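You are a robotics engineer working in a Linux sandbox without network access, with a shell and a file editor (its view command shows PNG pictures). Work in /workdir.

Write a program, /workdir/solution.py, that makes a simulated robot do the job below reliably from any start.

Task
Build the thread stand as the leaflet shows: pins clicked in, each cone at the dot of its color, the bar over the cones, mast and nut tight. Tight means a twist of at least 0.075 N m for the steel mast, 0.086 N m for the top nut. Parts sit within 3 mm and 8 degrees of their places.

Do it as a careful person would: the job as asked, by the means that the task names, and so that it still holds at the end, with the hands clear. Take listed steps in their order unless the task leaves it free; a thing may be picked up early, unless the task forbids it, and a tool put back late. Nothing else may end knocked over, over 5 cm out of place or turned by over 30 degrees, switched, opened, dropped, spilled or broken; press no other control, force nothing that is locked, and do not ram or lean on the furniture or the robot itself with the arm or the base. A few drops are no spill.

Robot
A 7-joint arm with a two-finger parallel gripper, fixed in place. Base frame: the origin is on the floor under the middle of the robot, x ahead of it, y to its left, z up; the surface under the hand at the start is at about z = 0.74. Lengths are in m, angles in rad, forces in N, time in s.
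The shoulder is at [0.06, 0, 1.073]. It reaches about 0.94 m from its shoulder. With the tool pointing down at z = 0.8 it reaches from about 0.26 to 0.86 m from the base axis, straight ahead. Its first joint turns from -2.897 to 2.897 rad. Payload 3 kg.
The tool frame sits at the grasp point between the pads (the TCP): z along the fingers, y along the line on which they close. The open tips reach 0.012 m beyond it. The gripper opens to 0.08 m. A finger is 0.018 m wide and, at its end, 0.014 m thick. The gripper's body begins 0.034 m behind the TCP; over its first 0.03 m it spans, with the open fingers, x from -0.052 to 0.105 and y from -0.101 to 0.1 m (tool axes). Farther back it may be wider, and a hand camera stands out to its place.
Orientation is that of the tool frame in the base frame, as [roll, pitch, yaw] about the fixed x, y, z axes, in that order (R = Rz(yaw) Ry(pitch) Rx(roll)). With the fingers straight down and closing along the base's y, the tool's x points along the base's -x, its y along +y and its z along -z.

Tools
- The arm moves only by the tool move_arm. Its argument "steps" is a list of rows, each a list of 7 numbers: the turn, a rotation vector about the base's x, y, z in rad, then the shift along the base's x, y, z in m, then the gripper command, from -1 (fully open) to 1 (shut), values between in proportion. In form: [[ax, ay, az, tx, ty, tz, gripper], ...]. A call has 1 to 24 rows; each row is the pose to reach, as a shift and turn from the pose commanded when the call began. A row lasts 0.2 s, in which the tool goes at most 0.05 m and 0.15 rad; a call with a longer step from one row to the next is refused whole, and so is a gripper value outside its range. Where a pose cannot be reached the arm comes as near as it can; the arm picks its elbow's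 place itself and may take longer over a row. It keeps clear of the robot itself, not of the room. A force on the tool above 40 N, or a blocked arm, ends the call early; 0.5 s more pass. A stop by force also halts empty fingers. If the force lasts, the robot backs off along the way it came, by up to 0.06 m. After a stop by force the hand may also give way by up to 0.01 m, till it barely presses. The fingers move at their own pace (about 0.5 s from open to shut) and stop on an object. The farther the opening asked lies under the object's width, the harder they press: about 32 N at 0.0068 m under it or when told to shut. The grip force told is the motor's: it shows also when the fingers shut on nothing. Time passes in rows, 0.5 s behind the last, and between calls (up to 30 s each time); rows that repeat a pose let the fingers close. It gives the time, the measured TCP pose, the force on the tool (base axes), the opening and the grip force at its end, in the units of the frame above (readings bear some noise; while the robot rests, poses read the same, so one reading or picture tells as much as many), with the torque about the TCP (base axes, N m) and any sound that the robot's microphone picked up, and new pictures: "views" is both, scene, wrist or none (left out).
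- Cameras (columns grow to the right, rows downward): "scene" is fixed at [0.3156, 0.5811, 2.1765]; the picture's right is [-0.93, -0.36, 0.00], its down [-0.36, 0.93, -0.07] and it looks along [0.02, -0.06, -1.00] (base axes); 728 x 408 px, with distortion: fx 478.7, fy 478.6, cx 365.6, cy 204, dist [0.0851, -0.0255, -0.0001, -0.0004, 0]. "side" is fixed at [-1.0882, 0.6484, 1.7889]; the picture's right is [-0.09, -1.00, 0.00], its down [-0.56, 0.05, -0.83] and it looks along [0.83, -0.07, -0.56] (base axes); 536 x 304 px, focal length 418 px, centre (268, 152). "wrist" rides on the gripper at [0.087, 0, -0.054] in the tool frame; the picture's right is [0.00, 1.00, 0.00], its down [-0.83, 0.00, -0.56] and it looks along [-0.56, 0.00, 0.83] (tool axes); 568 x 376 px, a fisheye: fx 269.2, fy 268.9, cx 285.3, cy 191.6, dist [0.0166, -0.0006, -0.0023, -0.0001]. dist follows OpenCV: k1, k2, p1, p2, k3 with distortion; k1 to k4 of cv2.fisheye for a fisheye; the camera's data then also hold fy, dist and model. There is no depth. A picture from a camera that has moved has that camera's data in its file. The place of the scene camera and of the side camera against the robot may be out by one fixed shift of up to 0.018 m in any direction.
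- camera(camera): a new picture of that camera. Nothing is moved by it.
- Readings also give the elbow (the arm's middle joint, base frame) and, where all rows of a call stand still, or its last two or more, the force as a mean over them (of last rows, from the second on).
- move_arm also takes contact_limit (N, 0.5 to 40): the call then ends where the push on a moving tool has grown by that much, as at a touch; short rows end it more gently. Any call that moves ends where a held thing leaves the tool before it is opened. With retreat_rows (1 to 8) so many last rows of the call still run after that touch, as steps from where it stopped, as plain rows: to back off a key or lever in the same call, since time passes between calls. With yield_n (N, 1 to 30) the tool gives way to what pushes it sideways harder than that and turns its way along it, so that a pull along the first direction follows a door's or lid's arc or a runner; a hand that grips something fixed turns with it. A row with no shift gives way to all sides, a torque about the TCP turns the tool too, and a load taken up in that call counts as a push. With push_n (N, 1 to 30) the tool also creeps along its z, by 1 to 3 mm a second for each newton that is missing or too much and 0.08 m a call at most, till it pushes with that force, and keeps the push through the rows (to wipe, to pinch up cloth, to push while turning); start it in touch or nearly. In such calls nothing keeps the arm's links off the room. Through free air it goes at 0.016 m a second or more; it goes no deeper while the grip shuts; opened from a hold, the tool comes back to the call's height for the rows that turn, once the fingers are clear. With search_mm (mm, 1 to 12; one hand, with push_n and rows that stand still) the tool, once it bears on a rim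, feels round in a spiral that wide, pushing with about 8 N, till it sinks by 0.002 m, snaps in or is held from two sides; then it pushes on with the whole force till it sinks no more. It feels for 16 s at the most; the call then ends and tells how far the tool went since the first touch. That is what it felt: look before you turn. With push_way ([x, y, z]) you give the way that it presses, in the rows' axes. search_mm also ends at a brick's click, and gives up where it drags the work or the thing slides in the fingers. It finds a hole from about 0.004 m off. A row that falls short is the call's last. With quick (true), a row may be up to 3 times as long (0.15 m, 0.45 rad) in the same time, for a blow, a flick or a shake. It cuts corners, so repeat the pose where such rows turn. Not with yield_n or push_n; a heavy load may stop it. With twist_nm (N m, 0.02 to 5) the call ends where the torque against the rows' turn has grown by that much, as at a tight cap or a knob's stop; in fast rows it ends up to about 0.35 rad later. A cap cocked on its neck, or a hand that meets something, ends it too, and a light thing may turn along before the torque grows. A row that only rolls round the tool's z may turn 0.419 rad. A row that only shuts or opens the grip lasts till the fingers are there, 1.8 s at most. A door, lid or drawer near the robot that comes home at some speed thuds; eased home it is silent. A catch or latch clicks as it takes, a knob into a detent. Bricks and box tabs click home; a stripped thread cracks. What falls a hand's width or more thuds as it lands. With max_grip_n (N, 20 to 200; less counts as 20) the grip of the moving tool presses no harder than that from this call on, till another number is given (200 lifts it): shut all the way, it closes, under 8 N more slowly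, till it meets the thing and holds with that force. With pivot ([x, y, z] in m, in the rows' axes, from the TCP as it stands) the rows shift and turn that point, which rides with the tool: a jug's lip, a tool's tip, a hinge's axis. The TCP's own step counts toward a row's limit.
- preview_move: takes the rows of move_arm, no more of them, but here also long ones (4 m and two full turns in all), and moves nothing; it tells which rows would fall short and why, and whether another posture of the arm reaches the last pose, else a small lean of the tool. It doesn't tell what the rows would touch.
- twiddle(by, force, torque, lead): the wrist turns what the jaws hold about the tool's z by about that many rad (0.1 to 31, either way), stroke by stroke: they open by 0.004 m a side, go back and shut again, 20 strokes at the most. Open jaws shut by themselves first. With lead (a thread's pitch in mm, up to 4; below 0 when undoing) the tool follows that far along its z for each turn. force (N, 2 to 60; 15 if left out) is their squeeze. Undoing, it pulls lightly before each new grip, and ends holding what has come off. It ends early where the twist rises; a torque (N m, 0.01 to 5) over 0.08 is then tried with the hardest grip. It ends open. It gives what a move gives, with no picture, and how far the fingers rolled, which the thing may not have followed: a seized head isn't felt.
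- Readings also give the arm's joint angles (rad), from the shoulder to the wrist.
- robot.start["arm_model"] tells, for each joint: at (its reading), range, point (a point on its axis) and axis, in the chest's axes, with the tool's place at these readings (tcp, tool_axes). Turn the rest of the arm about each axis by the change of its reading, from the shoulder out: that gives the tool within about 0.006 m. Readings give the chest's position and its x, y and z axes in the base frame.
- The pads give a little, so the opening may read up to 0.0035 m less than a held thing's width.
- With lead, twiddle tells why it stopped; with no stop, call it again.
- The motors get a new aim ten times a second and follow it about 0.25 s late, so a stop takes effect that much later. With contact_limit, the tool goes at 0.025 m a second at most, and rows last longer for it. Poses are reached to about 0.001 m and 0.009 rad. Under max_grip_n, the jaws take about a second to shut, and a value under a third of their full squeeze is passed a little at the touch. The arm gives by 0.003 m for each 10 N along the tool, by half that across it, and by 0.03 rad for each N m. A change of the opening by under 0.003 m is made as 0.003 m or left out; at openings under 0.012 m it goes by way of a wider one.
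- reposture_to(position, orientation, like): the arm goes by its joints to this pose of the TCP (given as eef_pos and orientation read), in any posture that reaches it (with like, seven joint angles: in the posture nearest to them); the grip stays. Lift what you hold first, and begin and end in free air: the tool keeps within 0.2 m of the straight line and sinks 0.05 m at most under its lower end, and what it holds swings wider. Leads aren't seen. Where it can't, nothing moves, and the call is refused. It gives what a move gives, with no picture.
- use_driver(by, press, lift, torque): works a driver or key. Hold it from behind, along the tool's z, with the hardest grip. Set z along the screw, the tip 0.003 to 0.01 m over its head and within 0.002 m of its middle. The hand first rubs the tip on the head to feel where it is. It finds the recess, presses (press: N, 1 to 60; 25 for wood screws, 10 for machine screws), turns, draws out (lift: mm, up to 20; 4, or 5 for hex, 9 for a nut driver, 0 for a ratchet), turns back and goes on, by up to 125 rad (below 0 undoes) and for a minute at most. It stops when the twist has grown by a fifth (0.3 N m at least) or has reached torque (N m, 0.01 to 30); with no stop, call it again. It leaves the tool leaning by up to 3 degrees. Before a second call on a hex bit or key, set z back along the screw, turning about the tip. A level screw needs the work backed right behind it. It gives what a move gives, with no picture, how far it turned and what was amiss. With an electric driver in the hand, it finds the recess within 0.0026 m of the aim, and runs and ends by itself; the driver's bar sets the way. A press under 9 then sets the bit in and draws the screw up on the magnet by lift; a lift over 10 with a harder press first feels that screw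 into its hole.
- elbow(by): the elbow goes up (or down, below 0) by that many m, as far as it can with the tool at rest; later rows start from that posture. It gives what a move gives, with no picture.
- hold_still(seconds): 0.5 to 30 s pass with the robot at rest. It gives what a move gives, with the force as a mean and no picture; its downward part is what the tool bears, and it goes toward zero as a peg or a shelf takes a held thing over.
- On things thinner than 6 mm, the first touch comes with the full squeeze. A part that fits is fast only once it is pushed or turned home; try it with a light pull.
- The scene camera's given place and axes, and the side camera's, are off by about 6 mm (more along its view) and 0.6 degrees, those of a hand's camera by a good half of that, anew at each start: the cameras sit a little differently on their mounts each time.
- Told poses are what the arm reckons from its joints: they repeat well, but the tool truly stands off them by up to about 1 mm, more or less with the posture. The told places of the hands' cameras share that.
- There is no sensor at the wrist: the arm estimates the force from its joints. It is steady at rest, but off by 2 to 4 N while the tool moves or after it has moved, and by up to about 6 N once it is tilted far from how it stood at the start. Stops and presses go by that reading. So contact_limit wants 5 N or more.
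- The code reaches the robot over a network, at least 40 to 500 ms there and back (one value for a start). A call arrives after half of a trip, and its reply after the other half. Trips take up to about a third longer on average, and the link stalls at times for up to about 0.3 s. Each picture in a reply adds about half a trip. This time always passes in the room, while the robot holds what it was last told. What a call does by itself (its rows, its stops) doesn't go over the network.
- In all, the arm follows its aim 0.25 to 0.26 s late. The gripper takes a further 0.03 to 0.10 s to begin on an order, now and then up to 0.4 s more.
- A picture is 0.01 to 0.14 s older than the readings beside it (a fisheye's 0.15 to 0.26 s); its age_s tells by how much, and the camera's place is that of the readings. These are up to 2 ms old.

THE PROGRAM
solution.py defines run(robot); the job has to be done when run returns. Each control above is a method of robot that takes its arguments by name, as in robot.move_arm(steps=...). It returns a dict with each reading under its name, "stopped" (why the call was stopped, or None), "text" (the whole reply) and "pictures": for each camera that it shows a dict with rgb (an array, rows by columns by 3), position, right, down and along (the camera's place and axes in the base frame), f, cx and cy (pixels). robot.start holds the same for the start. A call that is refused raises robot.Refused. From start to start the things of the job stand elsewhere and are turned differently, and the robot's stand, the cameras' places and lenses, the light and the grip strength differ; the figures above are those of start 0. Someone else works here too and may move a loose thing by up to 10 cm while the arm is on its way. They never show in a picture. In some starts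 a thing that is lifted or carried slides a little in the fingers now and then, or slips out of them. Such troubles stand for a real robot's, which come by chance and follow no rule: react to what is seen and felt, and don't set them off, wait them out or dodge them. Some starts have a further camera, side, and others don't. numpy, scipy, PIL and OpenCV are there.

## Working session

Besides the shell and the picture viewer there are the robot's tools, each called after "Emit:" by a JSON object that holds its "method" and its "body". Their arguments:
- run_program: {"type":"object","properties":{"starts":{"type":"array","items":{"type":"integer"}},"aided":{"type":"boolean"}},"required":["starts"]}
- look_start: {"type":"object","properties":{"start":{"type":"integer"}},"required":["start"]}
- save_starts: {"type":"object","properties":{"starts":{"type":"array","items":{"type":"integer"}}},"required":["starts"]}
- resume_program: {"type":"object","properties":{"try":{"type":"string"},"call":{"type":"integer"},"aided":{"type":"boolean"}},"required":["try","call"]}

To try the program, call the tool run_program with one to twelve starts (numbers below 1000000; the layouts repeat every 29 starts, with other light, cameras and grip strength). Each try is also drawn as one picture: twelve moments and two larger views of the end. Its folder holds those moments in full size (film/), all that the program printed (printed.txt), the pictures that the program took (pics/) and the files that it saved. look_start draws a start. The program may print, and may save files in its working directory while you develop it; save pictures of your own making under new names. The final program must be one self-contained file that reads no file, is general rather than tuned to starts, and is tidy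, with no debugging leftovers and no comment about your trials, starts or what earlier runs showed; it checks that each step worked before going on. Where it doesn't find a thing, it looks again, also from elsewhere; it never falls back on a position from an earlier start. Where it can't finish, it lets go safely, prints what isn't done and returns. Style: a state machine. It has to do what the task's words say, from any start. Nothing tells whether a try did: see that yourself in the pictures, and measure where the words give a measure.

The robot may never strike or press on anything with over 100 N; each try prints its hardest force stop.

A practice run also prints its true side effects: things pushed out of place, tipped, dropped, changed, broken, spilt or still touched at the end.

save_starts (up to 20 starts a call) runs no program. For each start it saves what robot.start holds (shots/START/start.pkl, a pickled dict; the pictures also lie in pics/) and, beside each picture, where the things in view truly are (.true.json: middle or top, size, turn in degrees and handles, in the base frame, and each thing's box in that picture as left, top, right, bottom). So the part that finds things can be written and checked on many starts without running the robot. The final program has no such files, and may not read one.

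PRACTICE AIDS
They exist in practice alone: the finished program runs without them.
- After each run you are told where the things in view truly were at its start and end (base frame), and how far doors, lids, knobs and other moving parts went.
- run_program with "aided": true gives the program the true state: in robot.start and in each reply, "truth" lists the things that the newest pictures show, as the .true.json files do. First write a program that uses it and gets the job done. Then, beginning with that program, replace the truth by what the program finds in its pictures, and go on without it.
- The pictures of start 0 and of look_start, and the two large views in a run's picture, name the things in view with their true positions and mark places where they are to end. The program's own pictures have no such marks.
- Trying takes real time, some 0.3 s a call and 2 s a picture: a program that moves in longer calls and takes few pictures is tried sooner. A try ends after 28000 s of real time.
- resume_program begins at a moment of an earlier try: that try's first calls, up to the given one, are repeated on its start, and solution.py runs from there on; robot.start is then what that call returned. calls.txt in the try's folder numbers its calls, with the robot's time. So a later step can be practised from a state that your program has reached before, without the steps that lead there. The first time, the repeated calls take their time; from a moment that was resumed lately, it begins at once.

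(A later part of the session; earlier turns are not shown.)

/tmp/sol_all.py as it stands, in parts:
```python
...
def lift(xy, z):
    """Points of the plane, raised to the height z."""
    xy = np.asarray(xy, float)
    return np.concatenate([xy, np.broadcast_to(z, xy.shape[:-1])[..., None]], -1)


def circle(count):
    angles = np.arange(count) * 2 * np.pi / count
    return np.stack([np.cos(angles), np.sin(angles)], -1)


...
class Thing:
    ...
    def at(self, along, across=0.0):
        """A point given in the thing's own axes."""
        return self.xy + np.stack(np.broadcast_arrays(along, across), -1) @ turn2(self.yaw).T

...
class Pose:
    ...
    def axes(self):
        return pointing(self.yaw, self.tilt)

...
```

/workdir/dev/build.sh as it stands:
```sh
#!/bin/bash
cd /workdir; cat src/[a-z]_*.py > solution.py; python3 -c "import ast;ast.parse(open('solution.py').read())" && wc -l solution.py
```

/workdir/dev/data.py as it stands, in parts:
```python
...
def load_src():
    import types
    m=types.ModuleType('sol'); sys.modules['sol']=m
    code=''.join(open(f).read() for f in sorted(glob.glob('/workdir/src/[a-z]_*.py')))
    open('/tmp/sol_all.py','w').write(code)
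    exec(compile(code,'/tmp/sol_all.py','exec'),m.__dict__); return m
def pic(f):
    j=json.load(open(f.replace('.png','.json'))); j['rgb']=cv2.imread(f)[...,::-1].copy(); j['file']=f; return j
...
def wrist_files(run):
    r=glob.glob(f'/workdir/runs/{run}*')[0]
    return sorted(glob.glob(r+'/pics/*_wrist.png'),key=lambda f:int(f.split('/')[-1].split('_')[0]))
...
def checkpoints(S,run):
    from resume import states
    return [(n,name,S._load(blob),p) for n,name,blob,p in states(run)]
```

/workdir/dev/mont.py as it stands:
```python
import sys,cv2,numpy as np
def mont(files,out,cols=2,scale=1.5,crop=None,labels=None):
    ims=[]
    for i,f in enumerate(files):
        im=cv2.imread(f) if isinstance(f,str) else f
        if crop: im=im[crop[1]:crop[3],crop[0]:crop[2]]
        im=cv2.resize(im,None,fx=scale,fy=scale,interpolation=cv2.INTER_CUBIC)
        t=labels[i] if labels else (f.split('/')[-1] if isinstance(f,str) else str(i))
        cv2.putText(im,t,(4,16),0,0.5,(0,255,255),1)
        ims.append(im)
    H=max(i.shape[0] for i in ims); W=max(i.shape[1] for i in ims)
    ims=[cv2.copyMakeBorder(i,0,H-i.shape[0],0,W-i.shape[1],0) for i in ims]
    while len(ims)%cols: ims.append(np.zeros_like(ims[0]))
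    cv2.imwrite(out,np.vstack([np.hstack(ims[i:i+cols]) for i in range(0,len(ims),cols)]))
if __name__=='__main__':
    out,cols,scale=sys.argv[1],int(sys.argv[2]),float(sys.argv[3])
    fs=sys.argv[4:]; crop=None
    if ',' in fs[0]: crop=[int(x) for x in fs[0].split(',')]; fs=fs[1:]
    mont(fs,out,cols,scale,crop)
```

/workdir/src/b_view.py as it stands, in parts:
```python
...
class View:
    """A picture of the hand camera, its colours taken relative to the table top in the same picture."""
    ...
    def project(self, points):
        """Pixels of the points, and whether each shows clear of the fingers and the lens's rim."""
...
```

```bash
cd /workdir && cat src/d_measure.py src/z_debug.py; cat dev/resume.py dev/brief.py
```

```text
# ---------------------------------------------------------------- measuring them

BRIGHTNESS, REDNESS, ANY_COLOUR = np.array([1.0, 0, 0]), np.array([0, 0, 1.0]), np.ones(3)


def find_spot(view, xy, z, radius, reach, channels, least=0.3):
    """The middle of a round mark (a hole, a dot, an eyelet) within reach of xy, or None."""
    steps = np.linspace(-reach, reach, 2 * int(np.ceil(4 * reach / radius)) + 1)
    places = np.dstack(np.meshgrid(steps, steps)).reshape(-1, 1, 2) + xy
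    inner = view.sample(lift(places + 0.7 * radius * circle(8), z)) * channels
    outer = view.sample(lift(places + 1.45 * radius * circle(8), z)) * channels
    step = inner - outer
    mean = step.mean(1, keepdims=True)
    contrast = np.sort((step * mean).sum(-1) / np.maximum(np.linalg.norm(mean, axis=-1), 1e-6), 1)[:, :3].mean(1)
    contrast = np.nan_to_num(contrast)
    if contrast.max() < least:
        return None
    centre, spokes = places[contrast.argmax(), 0], circle(32)
    radii = radius * np.linspace(1.5, 0.4, 23)
    for _ in range(3):
        profile = view.sample(lift(centre + spokes[:, None] * radii[:, None], z)) * channels
        if not np.isfinite(profile).all():
            return None
        change = np.linalg.norm(profile - profile[:, :2].mean(1, keepdims=True), axis=-1)
        change /= np.maximum(change.max(1, keepdims=True), 1e-6)
        index = np.maximum((change > 0.5).argmax(1), 1)
        before, after = change[np.arange(32), index - 1], change[np.arange(32), index]
        edge = radii[index - 1] + (radii[1] - radii[0]) * (0.5 - before) / np.maximum(after - before, 1e-3)
        terms, weights = np.c_[spokes, np.ones(32)], np.ones(32)
        for _ in range(5):
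            fit = np.linalg.lstsq(terms * weights[:, None], edge * weights, rcond=None)[0]
            error = np.abs(terms @ fit - edge)
            weights = 1 / np.sqrt(1 + (error / (0.1 * radius)) ** 2)
        centre = centre + fit[:2]
    is_round = 0.6 * radius < fit[2] < 1.35 * radius and np.percentile(error, 75) < 0.15 * radius
    return centre if is_round and np.abs(centre - xy).max() < reach + 0.3 * radius else None


def measure_round(view, thing, reach=0.006):
    """Where a pad, holder, cone or nut stands, by its hole or, for the nut, by its outline."""
    if thing.kind == "nut":
        return find_spot(view, thing.xy, thing.foot + HEIGHT["nut"] / 2, RADIUS["nut"], reach, REDNESS, 0.15)
    hole = {"pad": 0.0058, "holder": 0.0049, "cone": 0.0067}[thing.kind]
    return find_spot(view, thing.xy, thing.top, hole, reach, BRIGHTNESS, 0.2)


def find_round(views, kind):
    """Round parts that stand on the table: those on which views from different places agree."""
    z = TABLE + SIGHT_HEIGHT[kind]
    seen = [(index, xy) for index, view in enumerate(views) for xy in sightings(view, kind)
            if faces(view, lift(xy, z))]
    found = []
    while seen:
        places = np.array([xy for _, xy in seen])
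        close = np.linalg.norm(places[:, None] - places, axis=-1) < 0.007
        group = close[close.sum(1).argmax()]
        xy = np.median(places[group], 0)
        voters = {index for (index, _), member in zip(seen, group) if member}
        seen = [item for item in seen if np.linalg.norm(item[1] - xy) > 0.012]
        possible = sum(faces(view, lift(xy + 0.036 * circle(8), z)) for view in views)
        spread = np.ptp([views[index].position for index in voters], axis=0).max()
        if len(voters) >= max(2, 0.4 * possible) and spread > 0.08:
            measured = [measure_round(views[index], Thing(kind, xy)) for index in voters]
            measured = np.array([place for place in measured if place is not None]).reshape(-1, 2)
            if len(measured) >= 2 and np.sort(np.linalg.norm(measured - np.median(measured, 0), axis=1))[1] < 0.002:
                found.append(Thing(kind, np.median(measured, 0)))
    return found


def fit_rigid(thing, marks):
    """The thing, shifted and turned so that its marks (own place, measured place) agree; or None."""
    while len(marks) >= 3:
        own, measured = (np.array(side) for side in zip(*marks))
        a, b = own - own.mean(0), measured - measured.mean(0)
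        yaw = np.arctan2((a[:, 0] * b[:, 1] - a[:, 1] * b[:, 0]).sum(), (a * b).sum())
        fitted = Thing(thing.kind, measured.mean(0) - turn2(yaw) @ own.mean(0), yaw, thing.foot)
        errors = np.linalg.norm(fitted.at(*own.T) - measured, axis=1)
        if errors.max() < 0.0015:
            return fitted if np.ptp(own[:, 0]) > 0.1 else None
        marks = [mark for mark, error in zip(marks, errors) if error < errors.max()]
    return None


def base_marks(view, base, reach, holes=STATIONS):
    """The colour dots and the open holes of the plate that the view shows."""
    wanted = [((x, DOT_OFFSET), 0.007, ANY_COLOUR) for x in STATIONS] + [((x, 0.0), 0.0035, BRIGHTNESS) for x in holes]
    marks = [(own, find_spot(view, base.at(*own), PLATE, radius, reach, channels)) for own, radius, channels in wanted]
    return [mark for mark in marks if mark[1] is not None]


def bar_marks(view, bar, reach):
    marks = [((x, 0.0), find_spot(view, bar.at(x), bar.top, 0.005, reach, BRIGHTNESS)) for x in STATIONS]
    return [mark for mark in marks if mark[1] is not None]


def orient_base(views, base):
    """The base, turned so that its dots lie on the side where the views show them; or None."""
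    options = [Thing("base", base.xy, base.yaw + turn) for turn in (0.0, np.pi)]
    counts = [sum(len(base_marks(view, option, 0.012, ())) for view in views) for option in options]
    return options[int(np.argmax(counts))] if max(counts) >= 3 + 2 * min(counts) else None


def calibrate(views, base, mount):
    """How the camera sits on the hand, and where the base is, from the plate's marks in all views."""
    for reach in (0.014, 0.003):
        marks = [(view, base_marks(view, base, reach)) for view in views]
        marks = [(view, np.array([own for own, _ in found]),
                  view.project(lift([xy for _, xy in found], PLATE))[0]) for view, found in marks if len(found) >= 3]
        if len(marks) < 4:
            return None

        def errors(x):
            plate = Thing("base", x[6:8], x[8])
            parts = [x[:3] / 0.02, x[3:6] / 0.05]
            for view, own, pixels in marks:
                view.remount(x[:6])
                parts.append((view.project(lift(plate.at(*own.T), PLATE))[0] - pixels).ravel())
            return np.concatenate(parts)

        result = least_squares(errors, np.r_[mount, base.xy, base.yaw], loss="soft_l1", f_scale=0.4, x_scale=0.001)
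        mount, base = result.x[:6], Thing("base", result.x[6:8], result.x[8])
        for view in views:
            view.remount(mount)
    return (mount, base) if np.median(np.abs(result.fun)) < 0.6 else None


def rod_evidence(views, places, radius, low, high):
    """How well the two edges of an upright rod at each place show, from 0 to 1, over the views."""
    heights = np.linspace(low, high, 9)[:, None, None]
    offsets = np.array([-radius - 0.0015, -radius + 0.0015, radius - 0.0015, radius + 0.0015])[:, None, None]
    total, weights = 0.0, 1e-6
    for view in views:
        way = places - view.position[:2]
        distance = np.linalg.norm(way, axis=-1)
        across = way[:, ::-1] * [-1, 1] / np.maximum(distance, 1e-6)[:, None]
        colours = view.sample(lift(np.broadcast_to(places + offsets * across, (9, 4, len(places), 2)), heights))
        steps = np.linalg.norm((colours[:, [0, 3]] - colours[:, [1, 2]]) * [1.0, 2.0, 1.0], axis=-1)
        edges = np.tanh(steps / 0.5)
        shown = np.isfinite(edges).all(1)
        sides = np.where(shown[:, None], edges, 0.0).sum(0) / np.maximum(shown.sum(0), 1)
        weight = shown.mean(0) * ramp(distance / (view.position[2] - low), 0.15, 0.35)
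        total, weights = total + weight * np.sqrt(sides[0] * sides[1]), weights + weight
    return total / weights


def find_rod(views, rod, reach=0.005):
    """Where an upright rod stands, within reach of its place, from views from different sides; and the evidence."""
    steps = np.arange(-reach, reach + 1e-6, 0.0005)
    places = np.dstack(np.meshgrid(steps, steps)).reshape(-1, 2) + rod.xy
    evidence = rod_evidence(views, places, RADIUS[rod.kind], *(rod.foot + np.array(RODS[rod.kind])))
    weights = np.maximum(evidence - 0.85 * evidence.max(), 1e-9)
    weights *= np.linalg.norm(places - places[evidence.argmax()], axis=1) < 0.003
    return weights @ places / weights.sum(), evidence.max()


def find_rods(views, rack, has_mast):
    """The rack, placed more closely by the rods that stand in it, and those rods."""
    cell, half_length, half_width = 0.001, 0.12, 0.035
    along, across = np.meshgrid(np.arange(-half_length, half_length, cell), np.arange(-half_width, half_width, cell))
    places = rack.at(along, across).reshape(-1, 2)
    views = [view for view in views if faces(view, lift(rack.xy, RACK))]
    slots = [("pin", x) for x in RACK_PINS] + [("mast", RACK_MAST)] * has_mast
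    maps = {kind: rod_evidence(views, places, RADIUS[kind], IN_RACK + low, IN_RACK + high).reshape(along.shape)
            for kind, (low, high) in RODS.items()}
    shifts, turns = np.arange(-0.016, 0.0161, cell), np.radians(np.arange(-8, 8.1, 0.5))
    dx, dy, turn = np.meshgrid(shifts, shifts, np.r_[turns, turns + np.pi])
    score = -np.hypot(dx, dy)
    for kind, x in slots:
        column = np.round((dx + x * np.cos(turn) + half_length) / cell).astype(int)
        row = np.round((dy + x * np.sin(turn) + half_width) / cell).astype(int)
        score += maps[kind][row, column] ** 2
    best = np.unravel_index(score.argmax(), score.shape)
    rack = Thing("rack", rack.at(dx[best], dy[best]), rack.yaw + turn[best])
    rods = []
    for kind, x in slots:
        xy, evidence = find_rod(views, Thing(kind, rack.at(x), foot=IN_RACK), reach=0.003)
        if evidence > 0.4:
            rods.append(Thing(kind, xy, foot=IN_RACK))
    return rack, rods


def yarn_colour(views, cone):
    samples = []
    for view in views:
        slant = np.linalg.norm(cone.xy - view.position[:2]) / (view.position[2] - cone.top)
        if 0.3 < slant < 1.2:
            samples.extend(view.sample(lift(np.tile(cone.xy, (5, 1)), cone.foot + np.linspace(0.03, 0.06, 5))))
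    return middle(np.array(samples)) if samples else np.full(3, np.nan)


def plate_colour(views, base, along, across):
    points = lift(base.at(along, across) + 0.003 * circle(8), PLATE)
    return middle(np.concatenate([view.sample(points) for view in views]))


def colour_gap(yarn, dot):
    """How unlike a cone's yarn and a dot are, by hue; both are given relative to the white plate."""
    if not np.linalg.norm(yarn[1:]) > 0.3:
        return np.pi
    return abs(wrap(np.arctan2(yarn[2], yarn[1]) - np.arctan2(dot[2], dot[1])))


def felt_pixels(view, pad):
    """Which pixels the pad fills for certain, its hole aside."""
    area = np.zeros(view.colours.shape[:2], np.uint8)
    for radius, value in ((RADIUS["pad"] + 0.002, 1), (0.011, 0)):
        rims = np.concatenate([lift(pad.xy + radius * circle(32), z) for z in (pad.foot, pad.top)])
        cv2.fillConvexPoly(area, cv2.convexHull(view.project(rims)[0].astype(np.int32)), value)
    red = cv2.erode((view.redness() > 0.35).astype(np.uint8), np.ones((5, 5), np.uint8))
    return (area & red) > 0


_N = [0, 0]
np.set_printoptions(precision=2, suppress=True, linewidth=200)
_LOG = [None]
def DBG(*a):
    t = ' '.join(str(round(float(x), 4) if isinstance(x, (float, np.floating)) else x) for x in a).replace('np.float64', '').replace('array', '')
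    if _LOG[0]: _LOG[0].write(t + '\n'); _LOG[0].flush()
    else: _print(t)
import builtins
_print = builtins.print
def print(*a):
    _print(*[str(x)[:110] for x in a])
    if _LOG[0]: DBG('>>>', PIC(), *a)
def PIC(): return f'c{_N[0]}/p{_N[1]}'
def SWIVEL(b):
    q = b.arm.reply['joint angles']; pose = b.arm.pose; po = b.planner.posture(pose)
    if po is None: return 'unreach'
    line = unit(po.wrist - b.planner.shoulder); e = np.array(b.arm.reply['elbow']) - b.planner.shoulder
    up = unit(UP - line * line[2]); return 'swivel %.0f' % np.degrees(np.arctan2(e @ np.cross(up, line), e @ up))
class _Counting:
    def __init__(s, r): s.r = r; s.start = r.start; s.Refused = getattr(r, 'Refused', Exception)
    def __getattr__(s, n):
        f = getattr(s.r, n)
        def g(**k):
            _N[0] += 1
            if n == 'move_arm' and _DROP[0] is not None and len(k['steps']) > _DROP[0]:
                j, _DROP[0] = _DROP[0], None
                rows = [list(r) for r in k['steps'][:j + 3]]; shut = rows[0][6]
                rows += [list(rows[-1]) for _ in range(j + 3 - len(rows))]
                for r in rows[j:]: r[6] = 1 - _DROP[1] / 0.04
                o = f(steps=rows, views='none'); DBG('   ** DROP', PIC(), o.get('heard'), o['eef_pos'])
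                o = f(steps=[[0, 0, 0, 0, 0, 0, shut]] * 3, views='none'); _N[0] += 1
                o['stopped'] = 'the held thing left the tool'
                return o
            if n == 'move_arm' and _DROP[0] is not None: _DROP[0] -= len(k['steps'])
            o = f(**k)
            for t in o.get('truth') or []:
                if t['name'] != 'x' and _LOG[0]:
                    with open('truth.jsonl', 'a') as h: h.write(json.dumps([_N[1], t]) + '\n')
            if 'wrist' in (o.get('pictures') or {}): _N[1] += 1; o['pictures']['wrist']['_n'] = _N[1]
            if 'out of reach' in o['text'] and n != 'elbow': DBG('   !!', _N[0], n, 'out of reach', o['joint angles'])
            if 'left the tool' in o['text'] and 'contact_limit' in k: DBG('   !!', _N[0], n, 'left tool in touch move')
            if _N[0] >= _UNTIL: raise _Stop()
            if o.get('heard') and o['heard'] != 'snap' or o.get('stopped') and 'contact_limit' not in k and 'push_n' not in k and n == 'move_arm': DBG('   !!', _N[0], n, o.get('heard'), o.get('stopped'))
            return o
        return g
_DROP = [None, 0.0]
_DROPS = {}     # (kind, n-th carry) -> share of the way
_CARRIES = {}
import json
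_hover, _follow = Builder.hover, Arm.follow
def _hover2(b, *a):
    key = (b.load.kind, _CARRIES.get(b.load.kind, 0))
    if getattr(b.load, 'seen', None) is None:
        b.load.seen = True; _CARRIES[key[0]] = key[1] + 1
        if key in _DROPS: b.arm.share = _DROPS[key]; _DROP[1] = HANDLING[key[0]].opening
    return _hover(b, *a)
def _follow2(arm, legs, **k):
    share = arm.__dict__.pop('share', None)
    if share is not None: _DROP[0] = int(share * sum(len(l) // 2 + 2 for l in legs if len(l) > 1))
    return _follow(arm, legs, **k)
Builder.hover, Arm.follow = _hover2, _follow2
import pickle, sys, types, io, base64, zlib
_CL = [Scene, Thing, Pose, Load, Job, Planner, Arm, Builder, State]
class _P(pickle.Pickler):
    def persistent_id(s, o):
        if isinstance(o, type) and o in _CL: return o.__name__
        if isinstance(o, State): return 'State.' + o.name
        if isinstance(o, _Counting): return 'None'
        if isinstance(o, View): return '_view(%r, %r)' % (o.picture.get('_n'), o.gap)
    def reducer_override(s, o):
        if type(o) in _CL and not isinstance(o, State):
            d = dict(o.__dict__)
            if type(o) is Arm: d['reply'] = {k: v for k, v in d['reply'].items() if k != 'pictures'}
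            return (object.__new__, (type(o),), d)
        return NotImplemented
class _U(pickle.Unpickler):
    def persistent_load(s, p): return eval(p)
def _view(n, gap):
    v = object.__new__(View); v.picture = {'_n': n}; v.gap = gap; return v
def _revive(b, root):
    import glob
    F = sorted(glob.glob(root + '/pics/*_wrist.png'), key=lambda f: int(f.split('/')[-1].split('_')[0]))
    for _, v in getattr(b, 'tour', []):
        n = v.picture['_n']; p = json.load(open(F[n].replace('.png', '.json'))); p['rgb'] = cv2.imread(F[n])[..., ::-1].copy(); p['_n'] = n
        v.__init__(p, b.scene.mount, b.scene.table, v.gap)
    b.root = root
    if not hasattr(b.scene, 'kit'):
        c = copy.copy(b.scene); c.kit = []; c.fitted = []; c.map([v for _, v in b.tour]); b.scene.kit = c.loose
    b.views = []
def _dump(o):
    f = io.BytesIO(); _P(f).dump(o); return f.getvalue()
def _load(b): return _U(io.BytesIO(b)).load()
def CHECKPOINT(b, state):
    if _LOG[0]:
        with open('states.pkl', 'ab') as f: pickle.dump((_N[0], state.name, _dump(b), _N[1]), f)
_RESUME = None
_UNTIL = 1e9
class _Stop(Exception): pass
def run(robot):
    try: _run(robot)
    except _Stop: pass
def _run(robot):
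    _LOG[0] = open('debug.txt', 'w')
    r = _Counting(robot)
    if 'SETUP' in globals(): SETUP(robot)
    if _RESUME is None:
        return EXPERIMENT(Builder(r)) if 'EXPERIMENT' in globals() else Builder(r).run()
    n, name, blob, p = pickle.loads(zlib.decompress(base64.b64decode(_RESUME)))
    b = _load(blob); _revive(b, getattr(b, 'root', _ROOT)); b.arm.robot = r; b.arm.reply = robot.start; _N[0] = n
    if 'EXPERIMENT' in globals(): return EXPERIMENT(b)
    b.run(State[name])

def SURVEYED(b):
    c = b.scene
    DBG('survey', PIC(), *[f"{t.kind[:4]}({t.xy[0]:.3f},{t.xy[1]:.3f}" + (f",{np.degrees(t.yaw):.0f})" if t.yaw else f",z{t.foot:.3f})" if t.foot > 0.741 else ")") for t in c.things()[:3] + c.loose])
def CHOSEN(b, merit):
    j = b.job; az = b.planner.polar
    DBG(f'== {j.thing.kind} {j.station} from {j.thing.xy.round(3)} r {az(j.thing.xy)[0]:.2f} tilt {np.degrees(j.pick.tilt):.0f}/{np.degrees(j.place.tilt):.0f} lean {np.degrees(j.thing.lean):.0f} merit {merit:.2f} rel {np.degrees(wrap(j.pick.yaw - az(j.thing.xy)[1])):.0f} -> {np.degrees(wrap(j.place.yaw - az(j.place.position)[1])):.0f}', j.place.position[:2] if j.station is None else '')
# usage: resume.py RUN [CALL [STATE] [experiment.py]] : builds solution.py that goes on from that checkpoint
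import sys,pickle,glob,base64,zlib,subprocess
def states(run):
    f=open(glob.glob(f'/workdir/runs/{run}*')[0]+'/states.pkl','rb'); L=[]
    while True:
        try: L.append(pickle.load(f))
        except EOFError: return L
if __name__=='__main__':
    L=states(sys.argv[1])
    if len(sys.argv)<3: print(' '.join(f'{n}:{s[:4]}' for n,s,_,_ in L)); sys.exit()
    c=int(sys.argv[2]); want=[a for a in sys.argv[3:] if a.isupper()]
    item=[x for x in L if x[0]<=c and (not want or x[1]==want[0])][-1]
    subprocess.run('/workdir/dev/build.sh')
    with open('/workdir/solution.py','a') as f:
        f.write('\n_RESUME = %r\n'%base64.b64encode(zlib.compress(pickle.dumps(item))))
        f.write('_ROOT = %r\n'%glob.glob(f'/workdir/runs/{sys.argv[1]}*')[0])
        for a in sys.argv[3:]:
            if a.startswith('until='): f.write(f'_UNTIL = {a[6:]}\n')
            if a.endswith('.py'): f.write(open(a).read())
    print('resume at call',item[0],item[1])
# usage: brief.py RUNPREFIX... : the noteworthy lines of debug.txt
import sys,glob,re
for pre in sys.argv[1:]:
  for r in sorted(glob.glob(f'/workdir/runs/{pre}*')):
    print('---',r.split('/')[-1]); job=''; shown=False; lastjob=None; n=0
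    for l in open(r+'/debug.txt'):
        l=l.rstrip()
        if l.startswith('=='):
            job=l; shown=' None ' in l
            if shown: print(job[3:90])
            continue
        if 'held thing left' in l and 'pad' in job and l.strip().startswith('!!'): continue
        if re.match(r'\s*(>>>|!!|search|lost|\*\* (?!unwo)|touch|dragged|there False)',l) or 'skew' in l and abs(float(l.split()[-1]))>2.5:
            if not shown and job: print(job[3:70]); shown=True
            n=n+1 if job==lastjob else 0; lastjob=job
            if n<9 or "built" in l or "Not done" in l: print("  ",l.strip()[:115])
            last=l
```

```bash
cd /workdir && cat src/b_view.py; sed -n 1,135p src/e_plan.py
```

```text
# ---------------------------------------------------------------- pictures

def log_colours(picture):
    """Three logarithms for each pixel: brightness, red over blue (warmth), red over green (redness)."""
    red, green, blue = np.moveaxis(np.log(picture["rgb"].astype(np.float32) + 8), -1, 0)
    return np.dstack([(red + green + blue) / 3, red - blue, red - green])


def table_colour(picture, known=None):
    """The colour of the blue table top in this picture: the bluest large area, or the one nearest to known."""
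    upper = slice(0, int(picture["cy"] + 0.25 * picture["f"]))
    peak = picture["rgb"][upper].max(-1)
    colours = log_colours(picture)[upper][(peak > 25) & (peak < 253)]
    if known is None:
        low, high = np.percentile(colours[:, 1], [5, 20])
        return np.median(colours[(colours[:, 1] >= low) & (colours[:, 1] <= high)], 0)
    alike = colours[np.abs(colours[:, 1:] - known[1:]).max(1) < 0.06]
    return np.median(alike, 0) if len(alike) > 2000 else known


class View:
    """A picture of the hand camera, its colours taken relative to the table top in the same picture."""

    def __init__(self, picture, mount, table, gap=0.0):
        self.picture = picture
        self.gap = gap              # the free width between the fingers
        self.earlier = None         # the view from the same place before anything was touched
        self.colours = log_colours(picture) - table_colour(picture, table)
        self.explained = np.zeros(self.colours.shape[:2], np.uint8)
        self.remount(mount)

    def remount(self, mount):
        """Applies the calibration: shift and turn in the camera's own axes."""
        p = self.picture
        told = np.array([p["right"], p["down"], p["along"]], float)
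        self.position = np.asarray(p["position"], float) + mount[:3] @ told
        self.axes = Rotation.from_rotvec(mount[3:]).as_matrix() @ told

    def project(self, points):
        """Pixels of the points, and whether each shows clear of the fingers and the lens's rim."""
        p = self.picture
        x, y, z = np.moveaxis((points - self.position) @ self.axes.T, -1, 0)
        off_axis = np.maximum(np.hypot(x, y), 1e-9)
        angle = np.arctan2(off_axis, z)
        k, square = p["dist"], angle * angle
        scale = angle * (1 + square * (k[0] + square * (k[1] + square * (k[2] + square * k[3])))) / off_axis
        u, v = p["cx"] + p["f"] * x * scale, p["cy"] + p.get("fy", p["f"]) * y * scale
        rows, columns = self.colours.shape[:2]
        clear = (y < 0.23 * z) | ((y < 0.5 * z) & (np.abs(x) < 4 * self.gap * z))
        shows = (angle < 1.0) & clear & (u > 1) & (u < columns - 2) & (v > 1) & (v < rows - 2)
        return np.stack([u, v], -1), shows

    def redness(self):
        return cv2.GaussianBlur(self.colours[..., 2], (0, 0), 1.0)

    def sample(self, points):
        """Colours at the points; NaN where they don't show."""
        pixels, shows = self.project(points)
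        grid = np.resize(pixels.astype(np.float32), (shows.size // 256 + 1, 256, 2))
        colours = cv2.remap(self.colours, grid, None, cv2.INTER_LINEAR)
        colours = colours.reshape(-1, 3)[:shows.size].reshape(*shows.shape, 3)
        colours[~shows] = np.nan
        return colours

    def discount(self, things):
        """Marks the pixels that these known, round things fill."""
        self.explained[:] = 0
        for thing in things:
            pixels, shows = self.project(thing.rims)
            if shows.any():
                cv2.fillConvexPoly(self.explained, cv2.convexHull(pixels.round().astype(np.int32)), 1)

    def is_new(self, points):
        """From 0 to 1: how much the points show something that is neither known nor in the earlier view."""
        pixels, shows = self.project(points)
        columns, rows = np.moveaxis(np.where(shows[..., None], pixels, 0).round().astype(int), -1, 0)
        new = 1.0 - shows * self.explained[rows, columns]
        if self.earlier:
            change = (self.sample(points) - self.earlier.sample(points)) * [0.5, 1, 1]
            new *= ramp(np.nan_to_num(np.linalg.norm(change, axis=-1)), 0.06, 0.14)
        return new


def middle(stack):
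    """Median over the first axis that skips NaN; NaN where there is nothing else."""
    ordered = np.sort(stack, 0)
    count = np.isfinite(stack).sum(0)[None]
    low = np.take_along_axis(ordered, np.maximum(count - 1, 0) // 2, 0)
    high = np.take_along_axis(ordered, np.minimum(count // 2, len(stack) - 1), 0)
    return (low[0] + high[0]) / 2


class Plan:
    """A level plane as the views show it together. What lies in the plane is sharp, the rest fades."""

    def __init__(self, views, z, cell=0.002):
        cameras = np.array([view.position[:2] for view in views])
        self.corner, self.cell = cameras.min(0) - 0.35, cell
        columns, rows = (np.arange(0, side, cell) for side in np.ptp(cameras, axis=0) + 0.7)
        points = lift(np.dstack(np.meshgrid(columns, rows)) + self.corner, z)
        colours = np.concatenate([self.blend(views, strip) for strip in np.array_split(points, 24)])
        self.seen = np.isfinite(colours[..., 0])
        self.colours = np.nan_to_num(colours)

    @staticmethod
    def blend(views, points):
        """The colours of the points, by the views that look steeply down on them."""
        stack = np.full((len(views), *points.shape), np.nan, np.float32)
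        for view, colours in zip(views, stack):
            offset = view.position - points
            steep = np.linalg.norm(offset[..., :2], axis=-1) < 1.05 * offset[..., 2]
            colours[steep] = view.sample(points[steep])
        return middle(stack)

    def place(self, column, row):
        return self.corner + self.cell * np.array([column, row], float)


# ---------------------------------------------------------------- keeping clear

def slab(thing, length, width, z):
    along, across = np.meshgrid(*[np.linspace(-side / 2, side / 2, int(side / 0.009) + 2) for side in (length, width)])
    return lift(thing.at(along, across).reshape(-1, 2), z)


def balls(thing):
    """The thing as balls (x, y, z, radius), for the planner to keep clear of."""
    def column(low, high, radius, step):
        heights = np.arange(low, high + 1e-6, step)
        return np.c_[np.tile(thing.xy, (len(heights), 1)), heights, np.broadcast_to(radius, len(heights))]

    def rim(radius, z):
        return np.c_[lift(thing.xy + (radius - 0.002) * circle(16), z - 0.002), np.full(16, 0.002)]

    kind = thing.kind
    if kind == "leaflet":
        length, height = LEAFLET_SIZE
        along, up = np.meshgrid(np.linspace(-length / 2, length / 2, 22), np.linspace(0, height, 16))
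        back, z = up * np.sin(LEAFLET_LEAN), TABLE + up * np.cos(LEAFLET_LEAN)
        face = lift(thing.at(along, back + 0.004), z).reshape(-1, 3)
        prop = lift(thing.at(along, 2 * back.max() - back), z)[::2, ::3].reshape(-1, 3)
        return np.c_[np.r_[face, prop], np.full(len(face) + len(prop), 0.013)]
    if kind in SIZE:
        points = slab(thing, *SIZE[kind], thing.top - 0.001)
        stud = [[*thing.xy, HANDLING["mast"].entry - 0.004, 0.005]] * (kind == "base")
        return np.array([*np.c_[points, np.full(len(points), 0.001)], *stud])
    if thing.lean:
        inset = min(0.7 * RADIUS[kind], HEIGHT[kind] / 2)
        heights = np.arange(inset, HEIGHT[kind] - inset + 0.002, 0.004)
        return np.c_[thing.on_axis(heights), np.interp(heights, *PROFILE[kind])]
    if kind in RODS:
        return column(thing.top - 0.004 * int(HEIGHT[kind] / 0.004), thing.top - 0.004, RADIUS[kind], 0.004)
    if kind == "cone":
        body = column(thing.foot + 0.015, thing.foot + 0.085, np.linspace(0.026, 0.0205, 8), 0.01)
        return np.r_[body, rim(0.0185, thing.top - 0.010), rim(0.011, thing.top)]
    middle_ball = column(thing.top - 0.002, thing.top - 0.002, 0.002, 1.0)
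    if kind == "holder":
        return np.r_[middle_ball, rim(0.011, thing.top), rim(0.0145, thing.foot + 0.014)]
    return np.r_[middle_ball, rim(RADIUS[kind], thing.top), rim(RADIUS[kind] / 2, thing.top)]


def cloud(things):
    return np.concatenate([np.zeros((0, 4))] + [balls(thing) for thing in things])


def room(thing, obstacles):
    """The least gap between a part and the obstacles, seen from above."""
    own = thing.own(obstacles[:, :2])
    if thing.kind == "bar":
        gaps = np.linalg.norm(np.maximum(np.abs(own) - np.array(SIZE["bar"]) / 2, 0), axis=1)
    else:
        own[:, 0] -= np.clip(own[:, 0], 0, HEIGHT[thing.kind] * np.sin(thing.lean))
        gaps = np.linalg.norm(own, axis=1) - RADIUS[thing.kind]
    return (gaps - obstacles[:, 3]).min()


def cylinder_gap(points, start, end, radius):
    axis = unit(end - start)
    offset = points - (start + end) / 2
    along = offset @ axis
    out = np.stack([np.sqrt(np.maximum((offset ** 2).sum(1) - along ** 2, 0)) - radius,
                    np.abs(along) - np.linalg.norm(end - start) / 2])
    return np.linalg.norm(np.maximum(out, 0), axis=0) + np.minimum(out.max(0), 0)


def box_gap(points, boxes):
    out = np.abs(points[:, None] - boxes.mean(2)) - np.ptp(boxes, axis=2) / 2
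    return (np.linalg.norm(np.maximum(out, 0), axis=-1) + np.minimum(out.max(-1), 0)).min(1)


def hand_boxes(opening):
    """Palm, the box behind it, the camera with its stalk, and the fingers: ranges in tool axes."""
    boxes = [[(-0.023, 0.023), (-0.104, 0.104), (-0.070, -0.034)],
             [(-0.031, 0.031), (-0.104, 0.104), (-0.125, -0.070)],
             [(-0.052, -0.023), (-0.021, 0.021), (-0.085, -0.034)],
             [(0.066, 0.106), (-0.021, 0.021), (-0.080, -0.034)],
             [(0.023, 0.080), (-0.012, 0.012), (-0.100, -0.055)]]
    for side in (-1, 1):
        for thickness, span in ((0.014, (-0.006, 0.012)), (0.020, (-0.013, -0.006)), (0.027, (-0.034, -0.013))):
            boxes.append([(-0.010, 0.010), sorted(side * (opening / 2 + np.array([0, thickness]))), span])
    return np.array(boxes)


def fingertip(tilt):
    """The lowest point of the fingers, in the tool's frame."""
    return np.array([0.009 * np.sign(tilt), 0.0, 0.012])


@dataclass(frozen=True)
class Pose:
    position: np.ndarray
    yaw: float
    tilt: float = 0.0

    @property
    def axes(self):
        return pointing(self.yaw, self.tilt)

    def at_height(self, z):
        return replace(self, position=lift(self.position[:2], z))

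    def over(self, floor):
        """The pose, raised as far as is needed for the fingertips to clear the floor."""
        return self.at_height(max(self.position[2], floor + 0.0013 - self.axes[2] @ fingertip(self.tilt)))


@dataclass
class Load:
    """A part in the hand: its underside's middle and its axes, both in the tool's frame."""
    kind: str
    foot: np.ndarray
    axes: np.ndarray
    retries: int = 0

    @classmethod
    def of(cls, thing, position, axes):
        """The thing in a hand that has shut on it. The jaws bring its axis into their middle plane."""
        axis, foot = thing.axis @ axes, (thing.on_axis(0.0) - position) @ axes
        up, held_at = unit(axis * [1, 0, 1]), -foot @ axis
        return cls(thing.kind, (foot + held_at * axis) * [1, 0, 1] - held_at * up,
                   np.column_stack([np.cross([0, 1, 0], up), [0, 1, 0], up]))

    def pose(self, thing):
        """The pose of the hand that holds the load where the thing is, and leaning like it."""
        tilt = wrap(np.arctan2(-self.axes[0, 2], -self.axes[2, 2]) - thing.lean)
        return Pose(thing.on_axis(0.0) - pointing(thing.yaw, tilt) @ self.foot, thing.yaw, tilt)

    def gap(self, points):
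        own = (points - self.foot) @ self.axes
        if self.kind == "bar":
            half = np.array(SIZE["bar"]) / 2
            return box_gap(own, np.array([[(-half[0], half[0]), (-half[1], half[1]), (0, HEIGHT["bar"])]]))
```

```bash
cd /workdir && grep -n "== bar" runs/040_start37/debug.txt | tail -2; awk '/== bar/{f=1} f' runs/040_start37/debug.txt | cut -c1-200 | head -60; python3 dev/resume.py 040_start37 | tr ' ' '\n' | tail -42 | tr '\n' ' '
```

```text
274:== bar 0.0 from [0.39 0.19] r 0.38 tilt -20/-20 lean 0 merit 0.84 rel -74 -> 95 
== bar 0.0 from [0.39 0.19] r 0.38 tilt -20/-20 lean 0 merit 0.84 rel -74 -> 95 
  seen [ 1.48 -2.58]
  there True c604/p204
  at [-0.25 -0.7   0.35] swivel -2
  grip 0.0177 24.2 c610/p205
  base 3 [-0.27 -0.6  -0.04]
  arrive c613/p206 0.0177
  over [-0.    0.07  1.9 ] swivel -5
  lowered [  0.27   0.05 -19.3 ] 
  base 4 [0.19 0.22 0.05]
  done c625/p207 1998.0 skew 0.4
== nut 0.0 from [0.6  0.01] r 0.54 tilt 0/0 lean 0 merit 0.63 rel 109 -> 25 
  seen [-1.46  1.53]
  redness 0.5718 12
  there True c630/p210
  at [-0.06 -0.12  0.2 ] swivel -1
  grip 0.027 23.8 c636/p211
  base 0 []
  base 4 [0.12 0.05 0.56]
  arrive c641/p214 0.027
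  over [0.37 0.13 2.9 ] swivel -7
  lowered [ 0.16  0.14 -3.3 ] 
  quarter 6.1008 None
  twiddle 0.9868 16.406 None None
  twiddle 0.9823 18.85 None None
  twiddle 0.982 1.047 None the twist at the wrist rose to the torque asked for
  base 2 [[1.3, 0.2], [0.8, 0.4]]
  sits [-1.73 -0.24]
  base 3 [-0.07  0.21 -0.16]
  base 4 [-1.18 -0.39 -0.19]
>>> c663/p217 verify: the nut does not show in its place
   ** unwind [ 0.34  0.8   0.49  0.81 -0.35  1.59 -1.96]
   ** unwound [ 0.51  0.12  0.07  1.71 -0.01  1.31  0.01]
survey c689/p238 base(0.601,0.398,131) rack(0.349,0.593,136) leaf(0.731,0.439,312) cone(0.821,0.114) cone(0.679,-0.027)
  seek nut [((0.12), [0.593, 0.463, 0.771]), ((0.12), [0.593, 0.463, 0.771])]
>>> c689/p238 choose: no nut is to be seen
   ** unwind [ 0.47  0.48  0.21  1.49 -0.1   1.18 -2.94]
   ** unwound [ 0.65  0.12 -0.02  1.71  0.    1.31  0.  ]
survey c715/p259 base(0.601,0.398,131) rack(0.349,0.593,136) leaf(0.731,0.438,312) cone(0.821,0.115) cone(0.679,-0.027)
  seek nut [((0.12), [0.592, 0.462, 0.773]), ((0.12), [0.592, 0.462, 0.773])]
>>> c715/p259 choose: no nut is to be seen
   ** unwind [ 0.48  0.48  0.2   1.49 -0.09  1.18 -2.95]
   ** unwound [ 0.65  0.12 -0.02  1.71  0.    1.31  0.  ]
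survey c751/p289 base(0.601,0.398,131) rack(0.349,0.593,136) leaf(0.731,0.437,312) cone(0.821,0.114) cone(0.679,-0.027)
  seek nut [((0.15), [0.591, 0.462, 0.77]), ((0.15), [0.591, 0.462, 0.77])]
>>> c751/p289 choose: no nut is to be seen
   ** unwind [ 1.64  0.62  0.09  1.04 -0.05  1.47  0.02]
   ** unwound [ 1.58  0.12  0.12  1.71 -0.02  1.31  0.01]
survey c787/p320 base(0.600,0.398,131) rack(0.349,0.593,136) leaf(0.735,0.434,312) cone(0.679,-0.027) cone(0.820,0.114)
  seek nut [((0.11), [0.59, 0.463, 0.77]), ((0.11), [0.59, 0.463, 0.77])]
>>> c787/p320 choose: no nut is to be seen
   ** unwind [ 1.41 -0.21  0.26  2.15  0.05  1.36 -0.05]
   ** unwound [ 1.62  0.12  0.07  1.71 -0.01  1.31  0.01]
survey c824/p352 base(0.600,0.398,131) rack(0.349,0.593,136) leaf(0.730,0.438,312) cone(0.820,0.114) cone(0.679,-0.027)
  seek nut [((0.15), [0.592, 0.461, 0.77]), ((0.15), [0.592, 0.461, 0.77])]
   !! 827 move_arm None stopped in row 21: the force on the tool passed its limit at 45 N (the readings are from after the stop); the commanded pose is now the measured one
>>> c827/p353 seek: stopped on the way (stopped in row 21: the force on the tool passed its limit at 45 N (the readings are from after the stop); the commanded pose is now the measured one)
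   ** unwind [ 1.06  0.82 -0.55  1.19  0.46  1.23 -0.23]
   ** unwound [ 0.79  0.12 -0.07  1.71  0.01  1.31 -0.01]
survey c863/p383 base(0.601,0.398,132) rack(0.349,0.593,136) leaf(0.731,0.438,312) cone(0.679,-0.027) cone(0.821,0.114)
692:SURV 715:SEEK 715:CHOO 715:RECO 718:SURV 751:SEEK 751:CHOO 751:RECO 754:SURV 787:SEEK 787:CHOO 787:RECO 790:SURV 824:SEEK 827:RECO 830:SURV 863:SEEK 863:CHOO 863:RECO 866:SURV 899:SEEK 899:CHOO 899:RECO 902:SURV 936:SEEK 940:RECO 943:SURV 976:SEEK 976:CHOO 976:RECO 979:SURV 1012:SEEK 1017:RECO 1020:SURV 1055:SEEK 1061:CHOO 1061:RECO 1064:SURV 1097:SEEK 1097:CHOO 1097:RECO 1097:FINI 
```

```bash
cd /workdir && for r in runs/039_* runs/040_*; do echo "$(basename $r): $(awk '/== nut 0.0/{f=1} f' $r/debug.txt | grep -E 'quarter|twiddle|skew' | cut -c1-60 | tr '\n' '|' | sed 's/  */ /g' | cut -c1-230)"; done
```

```text
039_start10:  quarter 5.7014 None| twiddle 0.9884 19.373 None None| twiddle 0.9864 16.668 None the twist at the wrist rose to | done c584/p179 1743.2 skew -0.1|
039_start13:  quarter 5.5976 None| twiddle 0.989 16.406 None None| twiddle 0.9883 15.708 None None| twiddle 0.9871 4.102 None the twist at the wrist rose to t| done c702/p203 2097.3 skew -2.5|
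039_start14:  quarter 5.7003 None| twiddle 0.9888 16.232 None None| twiddle 0.9858 15.708 None None| twiddle 0.9849 4.102 None the twist at the wrist rose to t| done c697/p237 2315.8 skew 0.1|
039_start15:  quarter 5.8003 None| twiddle 0.9876 19.548 None None| twiddle 0.9844 16.493 None the twist at the wrist rose to | done c702/p247 2212.2 skew 0.3|
039_start16:  quarter 5.9018 None| twiddle 0.9878 19.373 None None| twiddle 0.9841 16.668 None the twist at the wrist rose to | done c1194/p570 4443.3 skew -4.2|
039_start20:  quarter 6.0059 None| twiddle 0.9883 16.581 None None| twiddle 0.9858 15.708 None None| twiddle 0.9859 3.648 None the twist at the wrist rose to t| done c523/p138 1649.9 skew -1.6|
039_start21:  quarter 5.7999 None| twiddle 0.9883 16.406 None None| twiddle 0.9845 15.533 None None| twiddle 0.9841 4.102 None the twist at the wrist rose to t| done c601/p186 1920.2 skew -0.7|
039_start22:  quarter 5.2985 None| twiddle 0.9878 16.406 None None| twiddle 0.9867 15.533 None None| twiddle 0.9854 4.102 None the twist at the wrist rose to t| done c511/p136 1656.5 skew -4.2|
040_start23: 
040_start24:  quarter 5.4016 None| twiddle 0.9877 19.373 None None| twiddle 0.985 15.708 None None| twiddle 0.9846 1.117 None the twist at the wrist rose to t| done c506/p134 1449.8 skew 0.6|
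040_start26:  quarter 5.8995 None| twiddle 0.9876 16.406 None None| twiddle 0.9849 15.708 None None| twiddle 0.9836 3.648 None the twist at the wrist rose to t| done c909/p396 3116.8 skew -1.2|
040_start30:  quarter 5.4999 None| twiddle 0.9885 19.373 None None| twiddle 0.9862 15.708 None None| twiddle 0.9861 0.733 None the twist at the wrist rose to t| done c575/p183 1839.0 skew -1.5|
040_start32:  quarter 5.7011 None| twiddle 0.9888 16.232 None None| twiddle 0.9858 15.708 None None| twiddle 0.9855 4.102 None the twist at the wrist rose to t| done c677/p254 2289.5 skew -1.8|
040_start33:  quarter 5.9959 None| twiddle 0.9865 19.373 None None| twiddle 0.9841 16.668 None the twist at the wrist rose to | done c531/p157 1758.2 skew -0.2|
040_start36:  quarter 5.7005 None| twiddle 0.9881 19.548 None None| twiddle 0.9853 16.65 None the twist at the wrist rose to t| done c592/p187 1992.2 skew 0.8|
040_start37:  quarter 6.1008 None| twiddle 0.9868 16.406 None None| twiddle 0.9823 18.85 None None| twiddle 0.982 1.047 None the twist at the wrist rose to th|
040_start41:  quarter 5.8985 None| twiddle 0.9891 16.232 None None| twiddle 0.9859 15.708 None None| twiddle 0.9847 4.102 None the twist at the wrist rose to t| done c555/p160 1638.7 skew -3.6|
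040_start47:  quarter 5.9027 None| twiddle 0.9893 16.406 None None| twiddle 0.986 15.708 None None| twiddle 0.9859 3.648 None the twist at the wrist rose to t| done c657/p215 2108.6 skew -0.1|
040_start48: 
040_start64:  quarter 6.1018 None| twiddle 0.9884 16.406 None None| twiddle 0.9859 15.533 None None| twiddle 0.9851 4.102 None the twist at the wrist rose to t| done c632/p206 2083.0 skew -0.2|
```

```bash
cd /workdir && dev/build.sh && cat dev/data.py dev/pv.py; sed -n 1,60p src/c_find.py; for r in runs/039_* runs/040_*; do echo "$(basename $r): $(awk '/^==/{f=0} /== pad -?0/{f=1; printf "[%s ",$3} f&&/lowered/{printf "%s ", $0} f&&/>>>/{printf "!%s ", $3}' $r/debug.txt | sed -E 's/lowered \[ *[-0-9.]+ +[-0-9.]+ +([-0-9]+)[.0-9]* *\]/\1/g; s/  */ /g')"; done
```

```text
2560 solution.py
import sys,glob,json,pickle,cv2,numpy as np
sys.path.insert(0,'/workdir/dev')
from mont import mont
def load_src():
    import types
    m=types.ModuleType('sol'); sys.modules['sol']=m
    code=''.join(open(f).read() for f in sorted(glob.glob('/workdir/src/[a-z]_*.py')))
    open('/tmp/sol_all.py','w').write(code)
    exec(compile(code,'/tmp/sol_all.py','exec'),m.__dict__); return m
def pic(f):
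    j=json.load(open(f.replace('.png','.json'))); j['rgb']=cv2.imread(f)[...,::-1].copy(); j['file']=f; return j
def pics(run,cam='wrist'):
    return [pic(f) for f in sorted(glob.glob(f'/workdir/runs/{run}/pics/*_{cam}.png'))]
def truth(start):
    T={}
    for f in glob.glob(f'/workdir/shots/{start%29}/pics/*.true.json'):
        j=json.load(open(f)); j=j if isinstance(j,list) else j.get('things',j)
        for t in j: T[(t['name'],tuple(t['centre']))]=t
    return list(T.values())
def tobgr(c):
    L,a,b=np.moveaxis(c,-1,0); r=L+(a+b)/3; 
    im=np.exp(np.dstack([r-a,r-b,r]))*np.array([170,150,125])
    return np.nan_to_num(im).clip(0,255).astype(np.uint8)
def wrist_files(run):
    r=glob.glob(f'/workdir/runs/{run}*')[0]
    return sorted(glob.glob(r+'/pics/*_wrist.png'),key=lambda f:int(f.split('/')[-1].split('_')[0]))
def replay(S,run,n=None,survey=True):
    """Builder after explore+survey from a run's pictures"""
    import re
    r=glob.glob(f'/workdir/runs/{run}*')[0]; st=int(r.split('start')[-1])
    if n is None: n=int(re.search(r'views (\d+)',open((glob.glob(r+'/debug.txt')+[r+'/printed.txt'])[0]).read()).group(1))
    class R: pass
    F=wrist_files(run); rb=R(); rb.start=pickle.load(open(f'/workdir/shots/{st%29}/start.pkl','rb')); rb.start['pictures']['wrist']=pic(F[0]); B=S.Builder(rb)
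    P=[pic(f) for f in F[1:n+1]]; B.table=np.median([S.table_colour(p) for p in P[:6]],0)
    V=[S.View(p,B.mount,B.table) for p in P]
    B.mount,B.base=S.calibrate(V,B.find_base(V),np.zeros(6))
    B.white=S.plate_colour(V,B.base,0.09,0.03); B.dots={x:S.plate_colour(V,B.base,x,-0.04)-B.white for x in S.STATIONS}; B.views=V; B.V=V
    B.get=lambda i:S.View(pic(F[i]),B.mount,B.table)
    if survey: B.survey()
    return B
def checkpoints(S,run):
    from resume import states
    return [(n,name,S._load(blob),p) for n,name,blob,p in states(run)]
# usage: pv.py run cols scale [crop] idx...   (idx = n-th wrist picture)
import sys,glob; sys.path.insert(0,'/workdir/dev')
from mont import mont
r=glob.glob(f'/workdir/runs/{sys.argv[1]}*')[0]; F=sorted(glob.glob(r+'/pics/*_wrist.png'),key=lambda f:int(f.split('/')[-1].split('_')[0]))
a=sys.argv[4:]; crop=None
if ',' in a[0]: crop=[int(x) for x in a[0].split(',')]; a=a[1:]
mont([F[int(i)] for i in a],'/workdir/v/a.png',int(sys.argv[2]),float(sys.argv[3]),crop,labels=a)

# ---------------------------------------------------------------- finding the parts

@dataclass(eq=False)
class Thing:
    kind: str
    xy: np.ndarray
    yaw: float = 0.0
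    foot: float = TABLE                     # height of its underside
    colour: np.ndarray = None
    lean: float = 0.0                       # of its axis, from the upright toward its yaw
    origin: "Thing" = None                  # of a fallen part: how it stood at first

    @property
    def axis(self):
        return lift(np.sin(self.lean) * heading(self.yaw), np.cos(self.lean))

    def on_axis(self, height):
        return lift(self.xy, self.foot) + np.multiply.outer(height, self.axis)

    def at(self, along, across=0.0):
        """A point given in the thing's own axes."""
        return self.xy + np.stack(np.broadcast_arrays(along, across), -1) @ turn2(self.yaw).T

    def own(self, xy):
        """A point of the table, in the thing's own axes."""
        return (xy - self.xy) @ turn2(self.yaw)

    def covers(self, xy, margin):
        """Whether the point lies on this base, rack, bar or leaflet, or within the margin round it."""
        along, across = self.own(xy).T
        if self.kind == "leaflet":
            return (np.abs(along) < LEAFLET_SIZE[0] / 2 + margin) & (-margin < across) & (across < 0.4)
        return (np.abs(along) < SIZE[self.kind][0] / 2 + margin) & (np.abs(across) < SIZE[self.kind][1] / 2 + margin)

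    @property
    def top(self):
        return self.foot + HEIGHT[self.kind] * max(np.cos(self.lean), 0) + RADIUS.get(self.kind, 0) * np.sin(self.lean)

    @property
    def middle(self):
        return self.on_axis(HEIGHT[self.kind] / 2)

    @property
    def rims(self):
        """Points round both ends of a round part."""
        heights, radii = PROFILE[self.kind]
        across = lift(heading(self.yaw + np.pi / 2), 0.0)
        ring = circle(16) @ np.array([across, np.cross(self.axis, across)])
        return np.concatenate([self.on_axis(heights[end]) + radii[end] * ring for end in (0, -2, -1)])

    def posed(self, middle, yaw, lean):
        """The same part in another pose."""
        foot = middle - HEIGHT[self.kind] / 2 * replace(self, yaw=yaw, lean=lean).axis
        return replace(self, xy=foot[:2], foot=foot[2], yaw=yaw, lean=lean)

    def rested(self, xy, floor, yaw, lean):
        """The same part with its middle over xy, touching the floor."""
        if not lean:
            return replace(self, xy=xy, foot=floor, yaw=yaw, lean=0.0)
039_start10: [-0.055 -43 [0.055 -43 [0.125 -43 [-0.125 -8 
039_start13: [-0.055 -42 [0.055 !carry: !carry: 0 [0.055 -43 [0.125 -8 [-0.125 -43 
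039_start14: [-0.055 !inspect: [-0.055 !carry: !carry: -0 [-0.055 -42 [0.055 -43 [-0.125 -42 [0.125 -42 
039_start15: [-0.055 -42 [0.055 -43 [-0.125 -43 [0.125 -43 
039_start16: [-0.055 -43 [0.055 !carry: !carry: 0 [0.055 -42 [-0.125 -42 [0.125 !carry: !choose: [0.125 -43 
039_start20: [-0.055 -43 [0.055 -43 [-0.125 -43 [0.125 -42 
039_start21: [-0.055 -43 [0.055 -1 !fit: !carry: -0 [0.055 -43 [-0.125 -43 [0.125 -42 
039_start22: [-0.055 -42 [0.055 -42 [-0.125 -43 [0.125 -42 
040_start23: 
040_start24: [-0.055 -43 [0.055 -43 [-0.125 -42 [0.125 -42 
040_start26: [-0.055 -43 [0.055 -43 [-0.125 -13 !verify: [-0.125 -16 !verify: [0.125 -42 
040_start30: [-0.055 -43 [0.055 -43 [-0.125 !pick: [-0.125 -43 [0.125 -43 
040_start32: [-0.055 -42 [0.055 -43 [-0.125 -11 [0.125 !carry: !carry: !set_down: !choose: 
040_start33: [-0.055 -43 [0.055 !inspect: [0.055 -42 [-0.125 -43 [0.125 -43 
040_start36: [-0.055 -42 [0.055 -42 [-0.125 !inspect: [-0.125 -43 [0.125 -42 
040_start37: [-0.055 -43 [0.055 -43 [-0.125 -42 [0.125 -42 !verify: [0.125 !carry: !carry: 1 [0.125 -10 
040_start41: [-0.055 !pick: [-0.055 -42 [0.055 -43 [-0.125 -42 [0.125 -43 
040_start47: [-0.055 -42 [0.055 -42 [-0.125 -15 [0.125 !inspect: [0.125 -43 
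040_start48: 
040_start64: [-0.055 -42 [0.055 -42 [-0.125 !fit: [0.125 !carry: !carry: 0 [0.125 -43 
```

```bash
cd /workdir && cat > dev/padpin.py <<'E'
from data import *
import re
S=load_src()
cases=sys.argv[1:]
ims=[]
for c in cases:
    run,k=c.split(':'); F=wrist_files(run)
    C=[x for x in checkpoints(S,run) if x[1]=='FIT' and x[2].load.kind=='pad']
    n,name,b,p=C[int(k)]
    v=S.View(pic(F[p]),b.scene.mount,b.scene.table,0.0)
    xy=b.scene.base.at(b.job.station)
    top=v.project(S.lift(xy,0.829))[0]
    im=v.picture['rgb'][...,::-1]; Z=4
    x0,y0=int(top[0])-45,int(top[1])-55
    crop=cv2.resize(im[y0:y0+150,x0:x0+90],None,fx=Z,fy=Z,interpolation=cv2.INTER_CUBIC)
    def dot(P,col):
        for q in v.project(P)[0]: cv2.circle(crop,(int((q[0]-x0+.5)*Z),int((q[1]-y0+.5)*Z)),1,col,-1)
    dot(S.lift(xy+0.0045*S.circle(16),0.829),(0,255,0))
    foot=b.arm.position+b.arm.axes@b.load.foot
    dot(S.lift(foot[:2]+0.0058*S.circle(16),foot[2]+0.008),(0,255,255))
    cv2.putText(crop,c[4:],(2,14),0,0.5,(0,0,0),1)
    ims.append(crop)
while len(ims)%4: ims.append(ims[0]*0)
cv2.imwrite('/workdir/v/a.png',np.vstack([np.hstack(ims[i:i+4]) for i in range(0,len(ims),4)]))
E
cd dev && python3 padpin.py 039_start10:3 040_start26:2 040_start26:3 040_start47:2 039_start10:0 039_start10:2 040_start26:0 040_start37:3
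```

```text
(no output)
```

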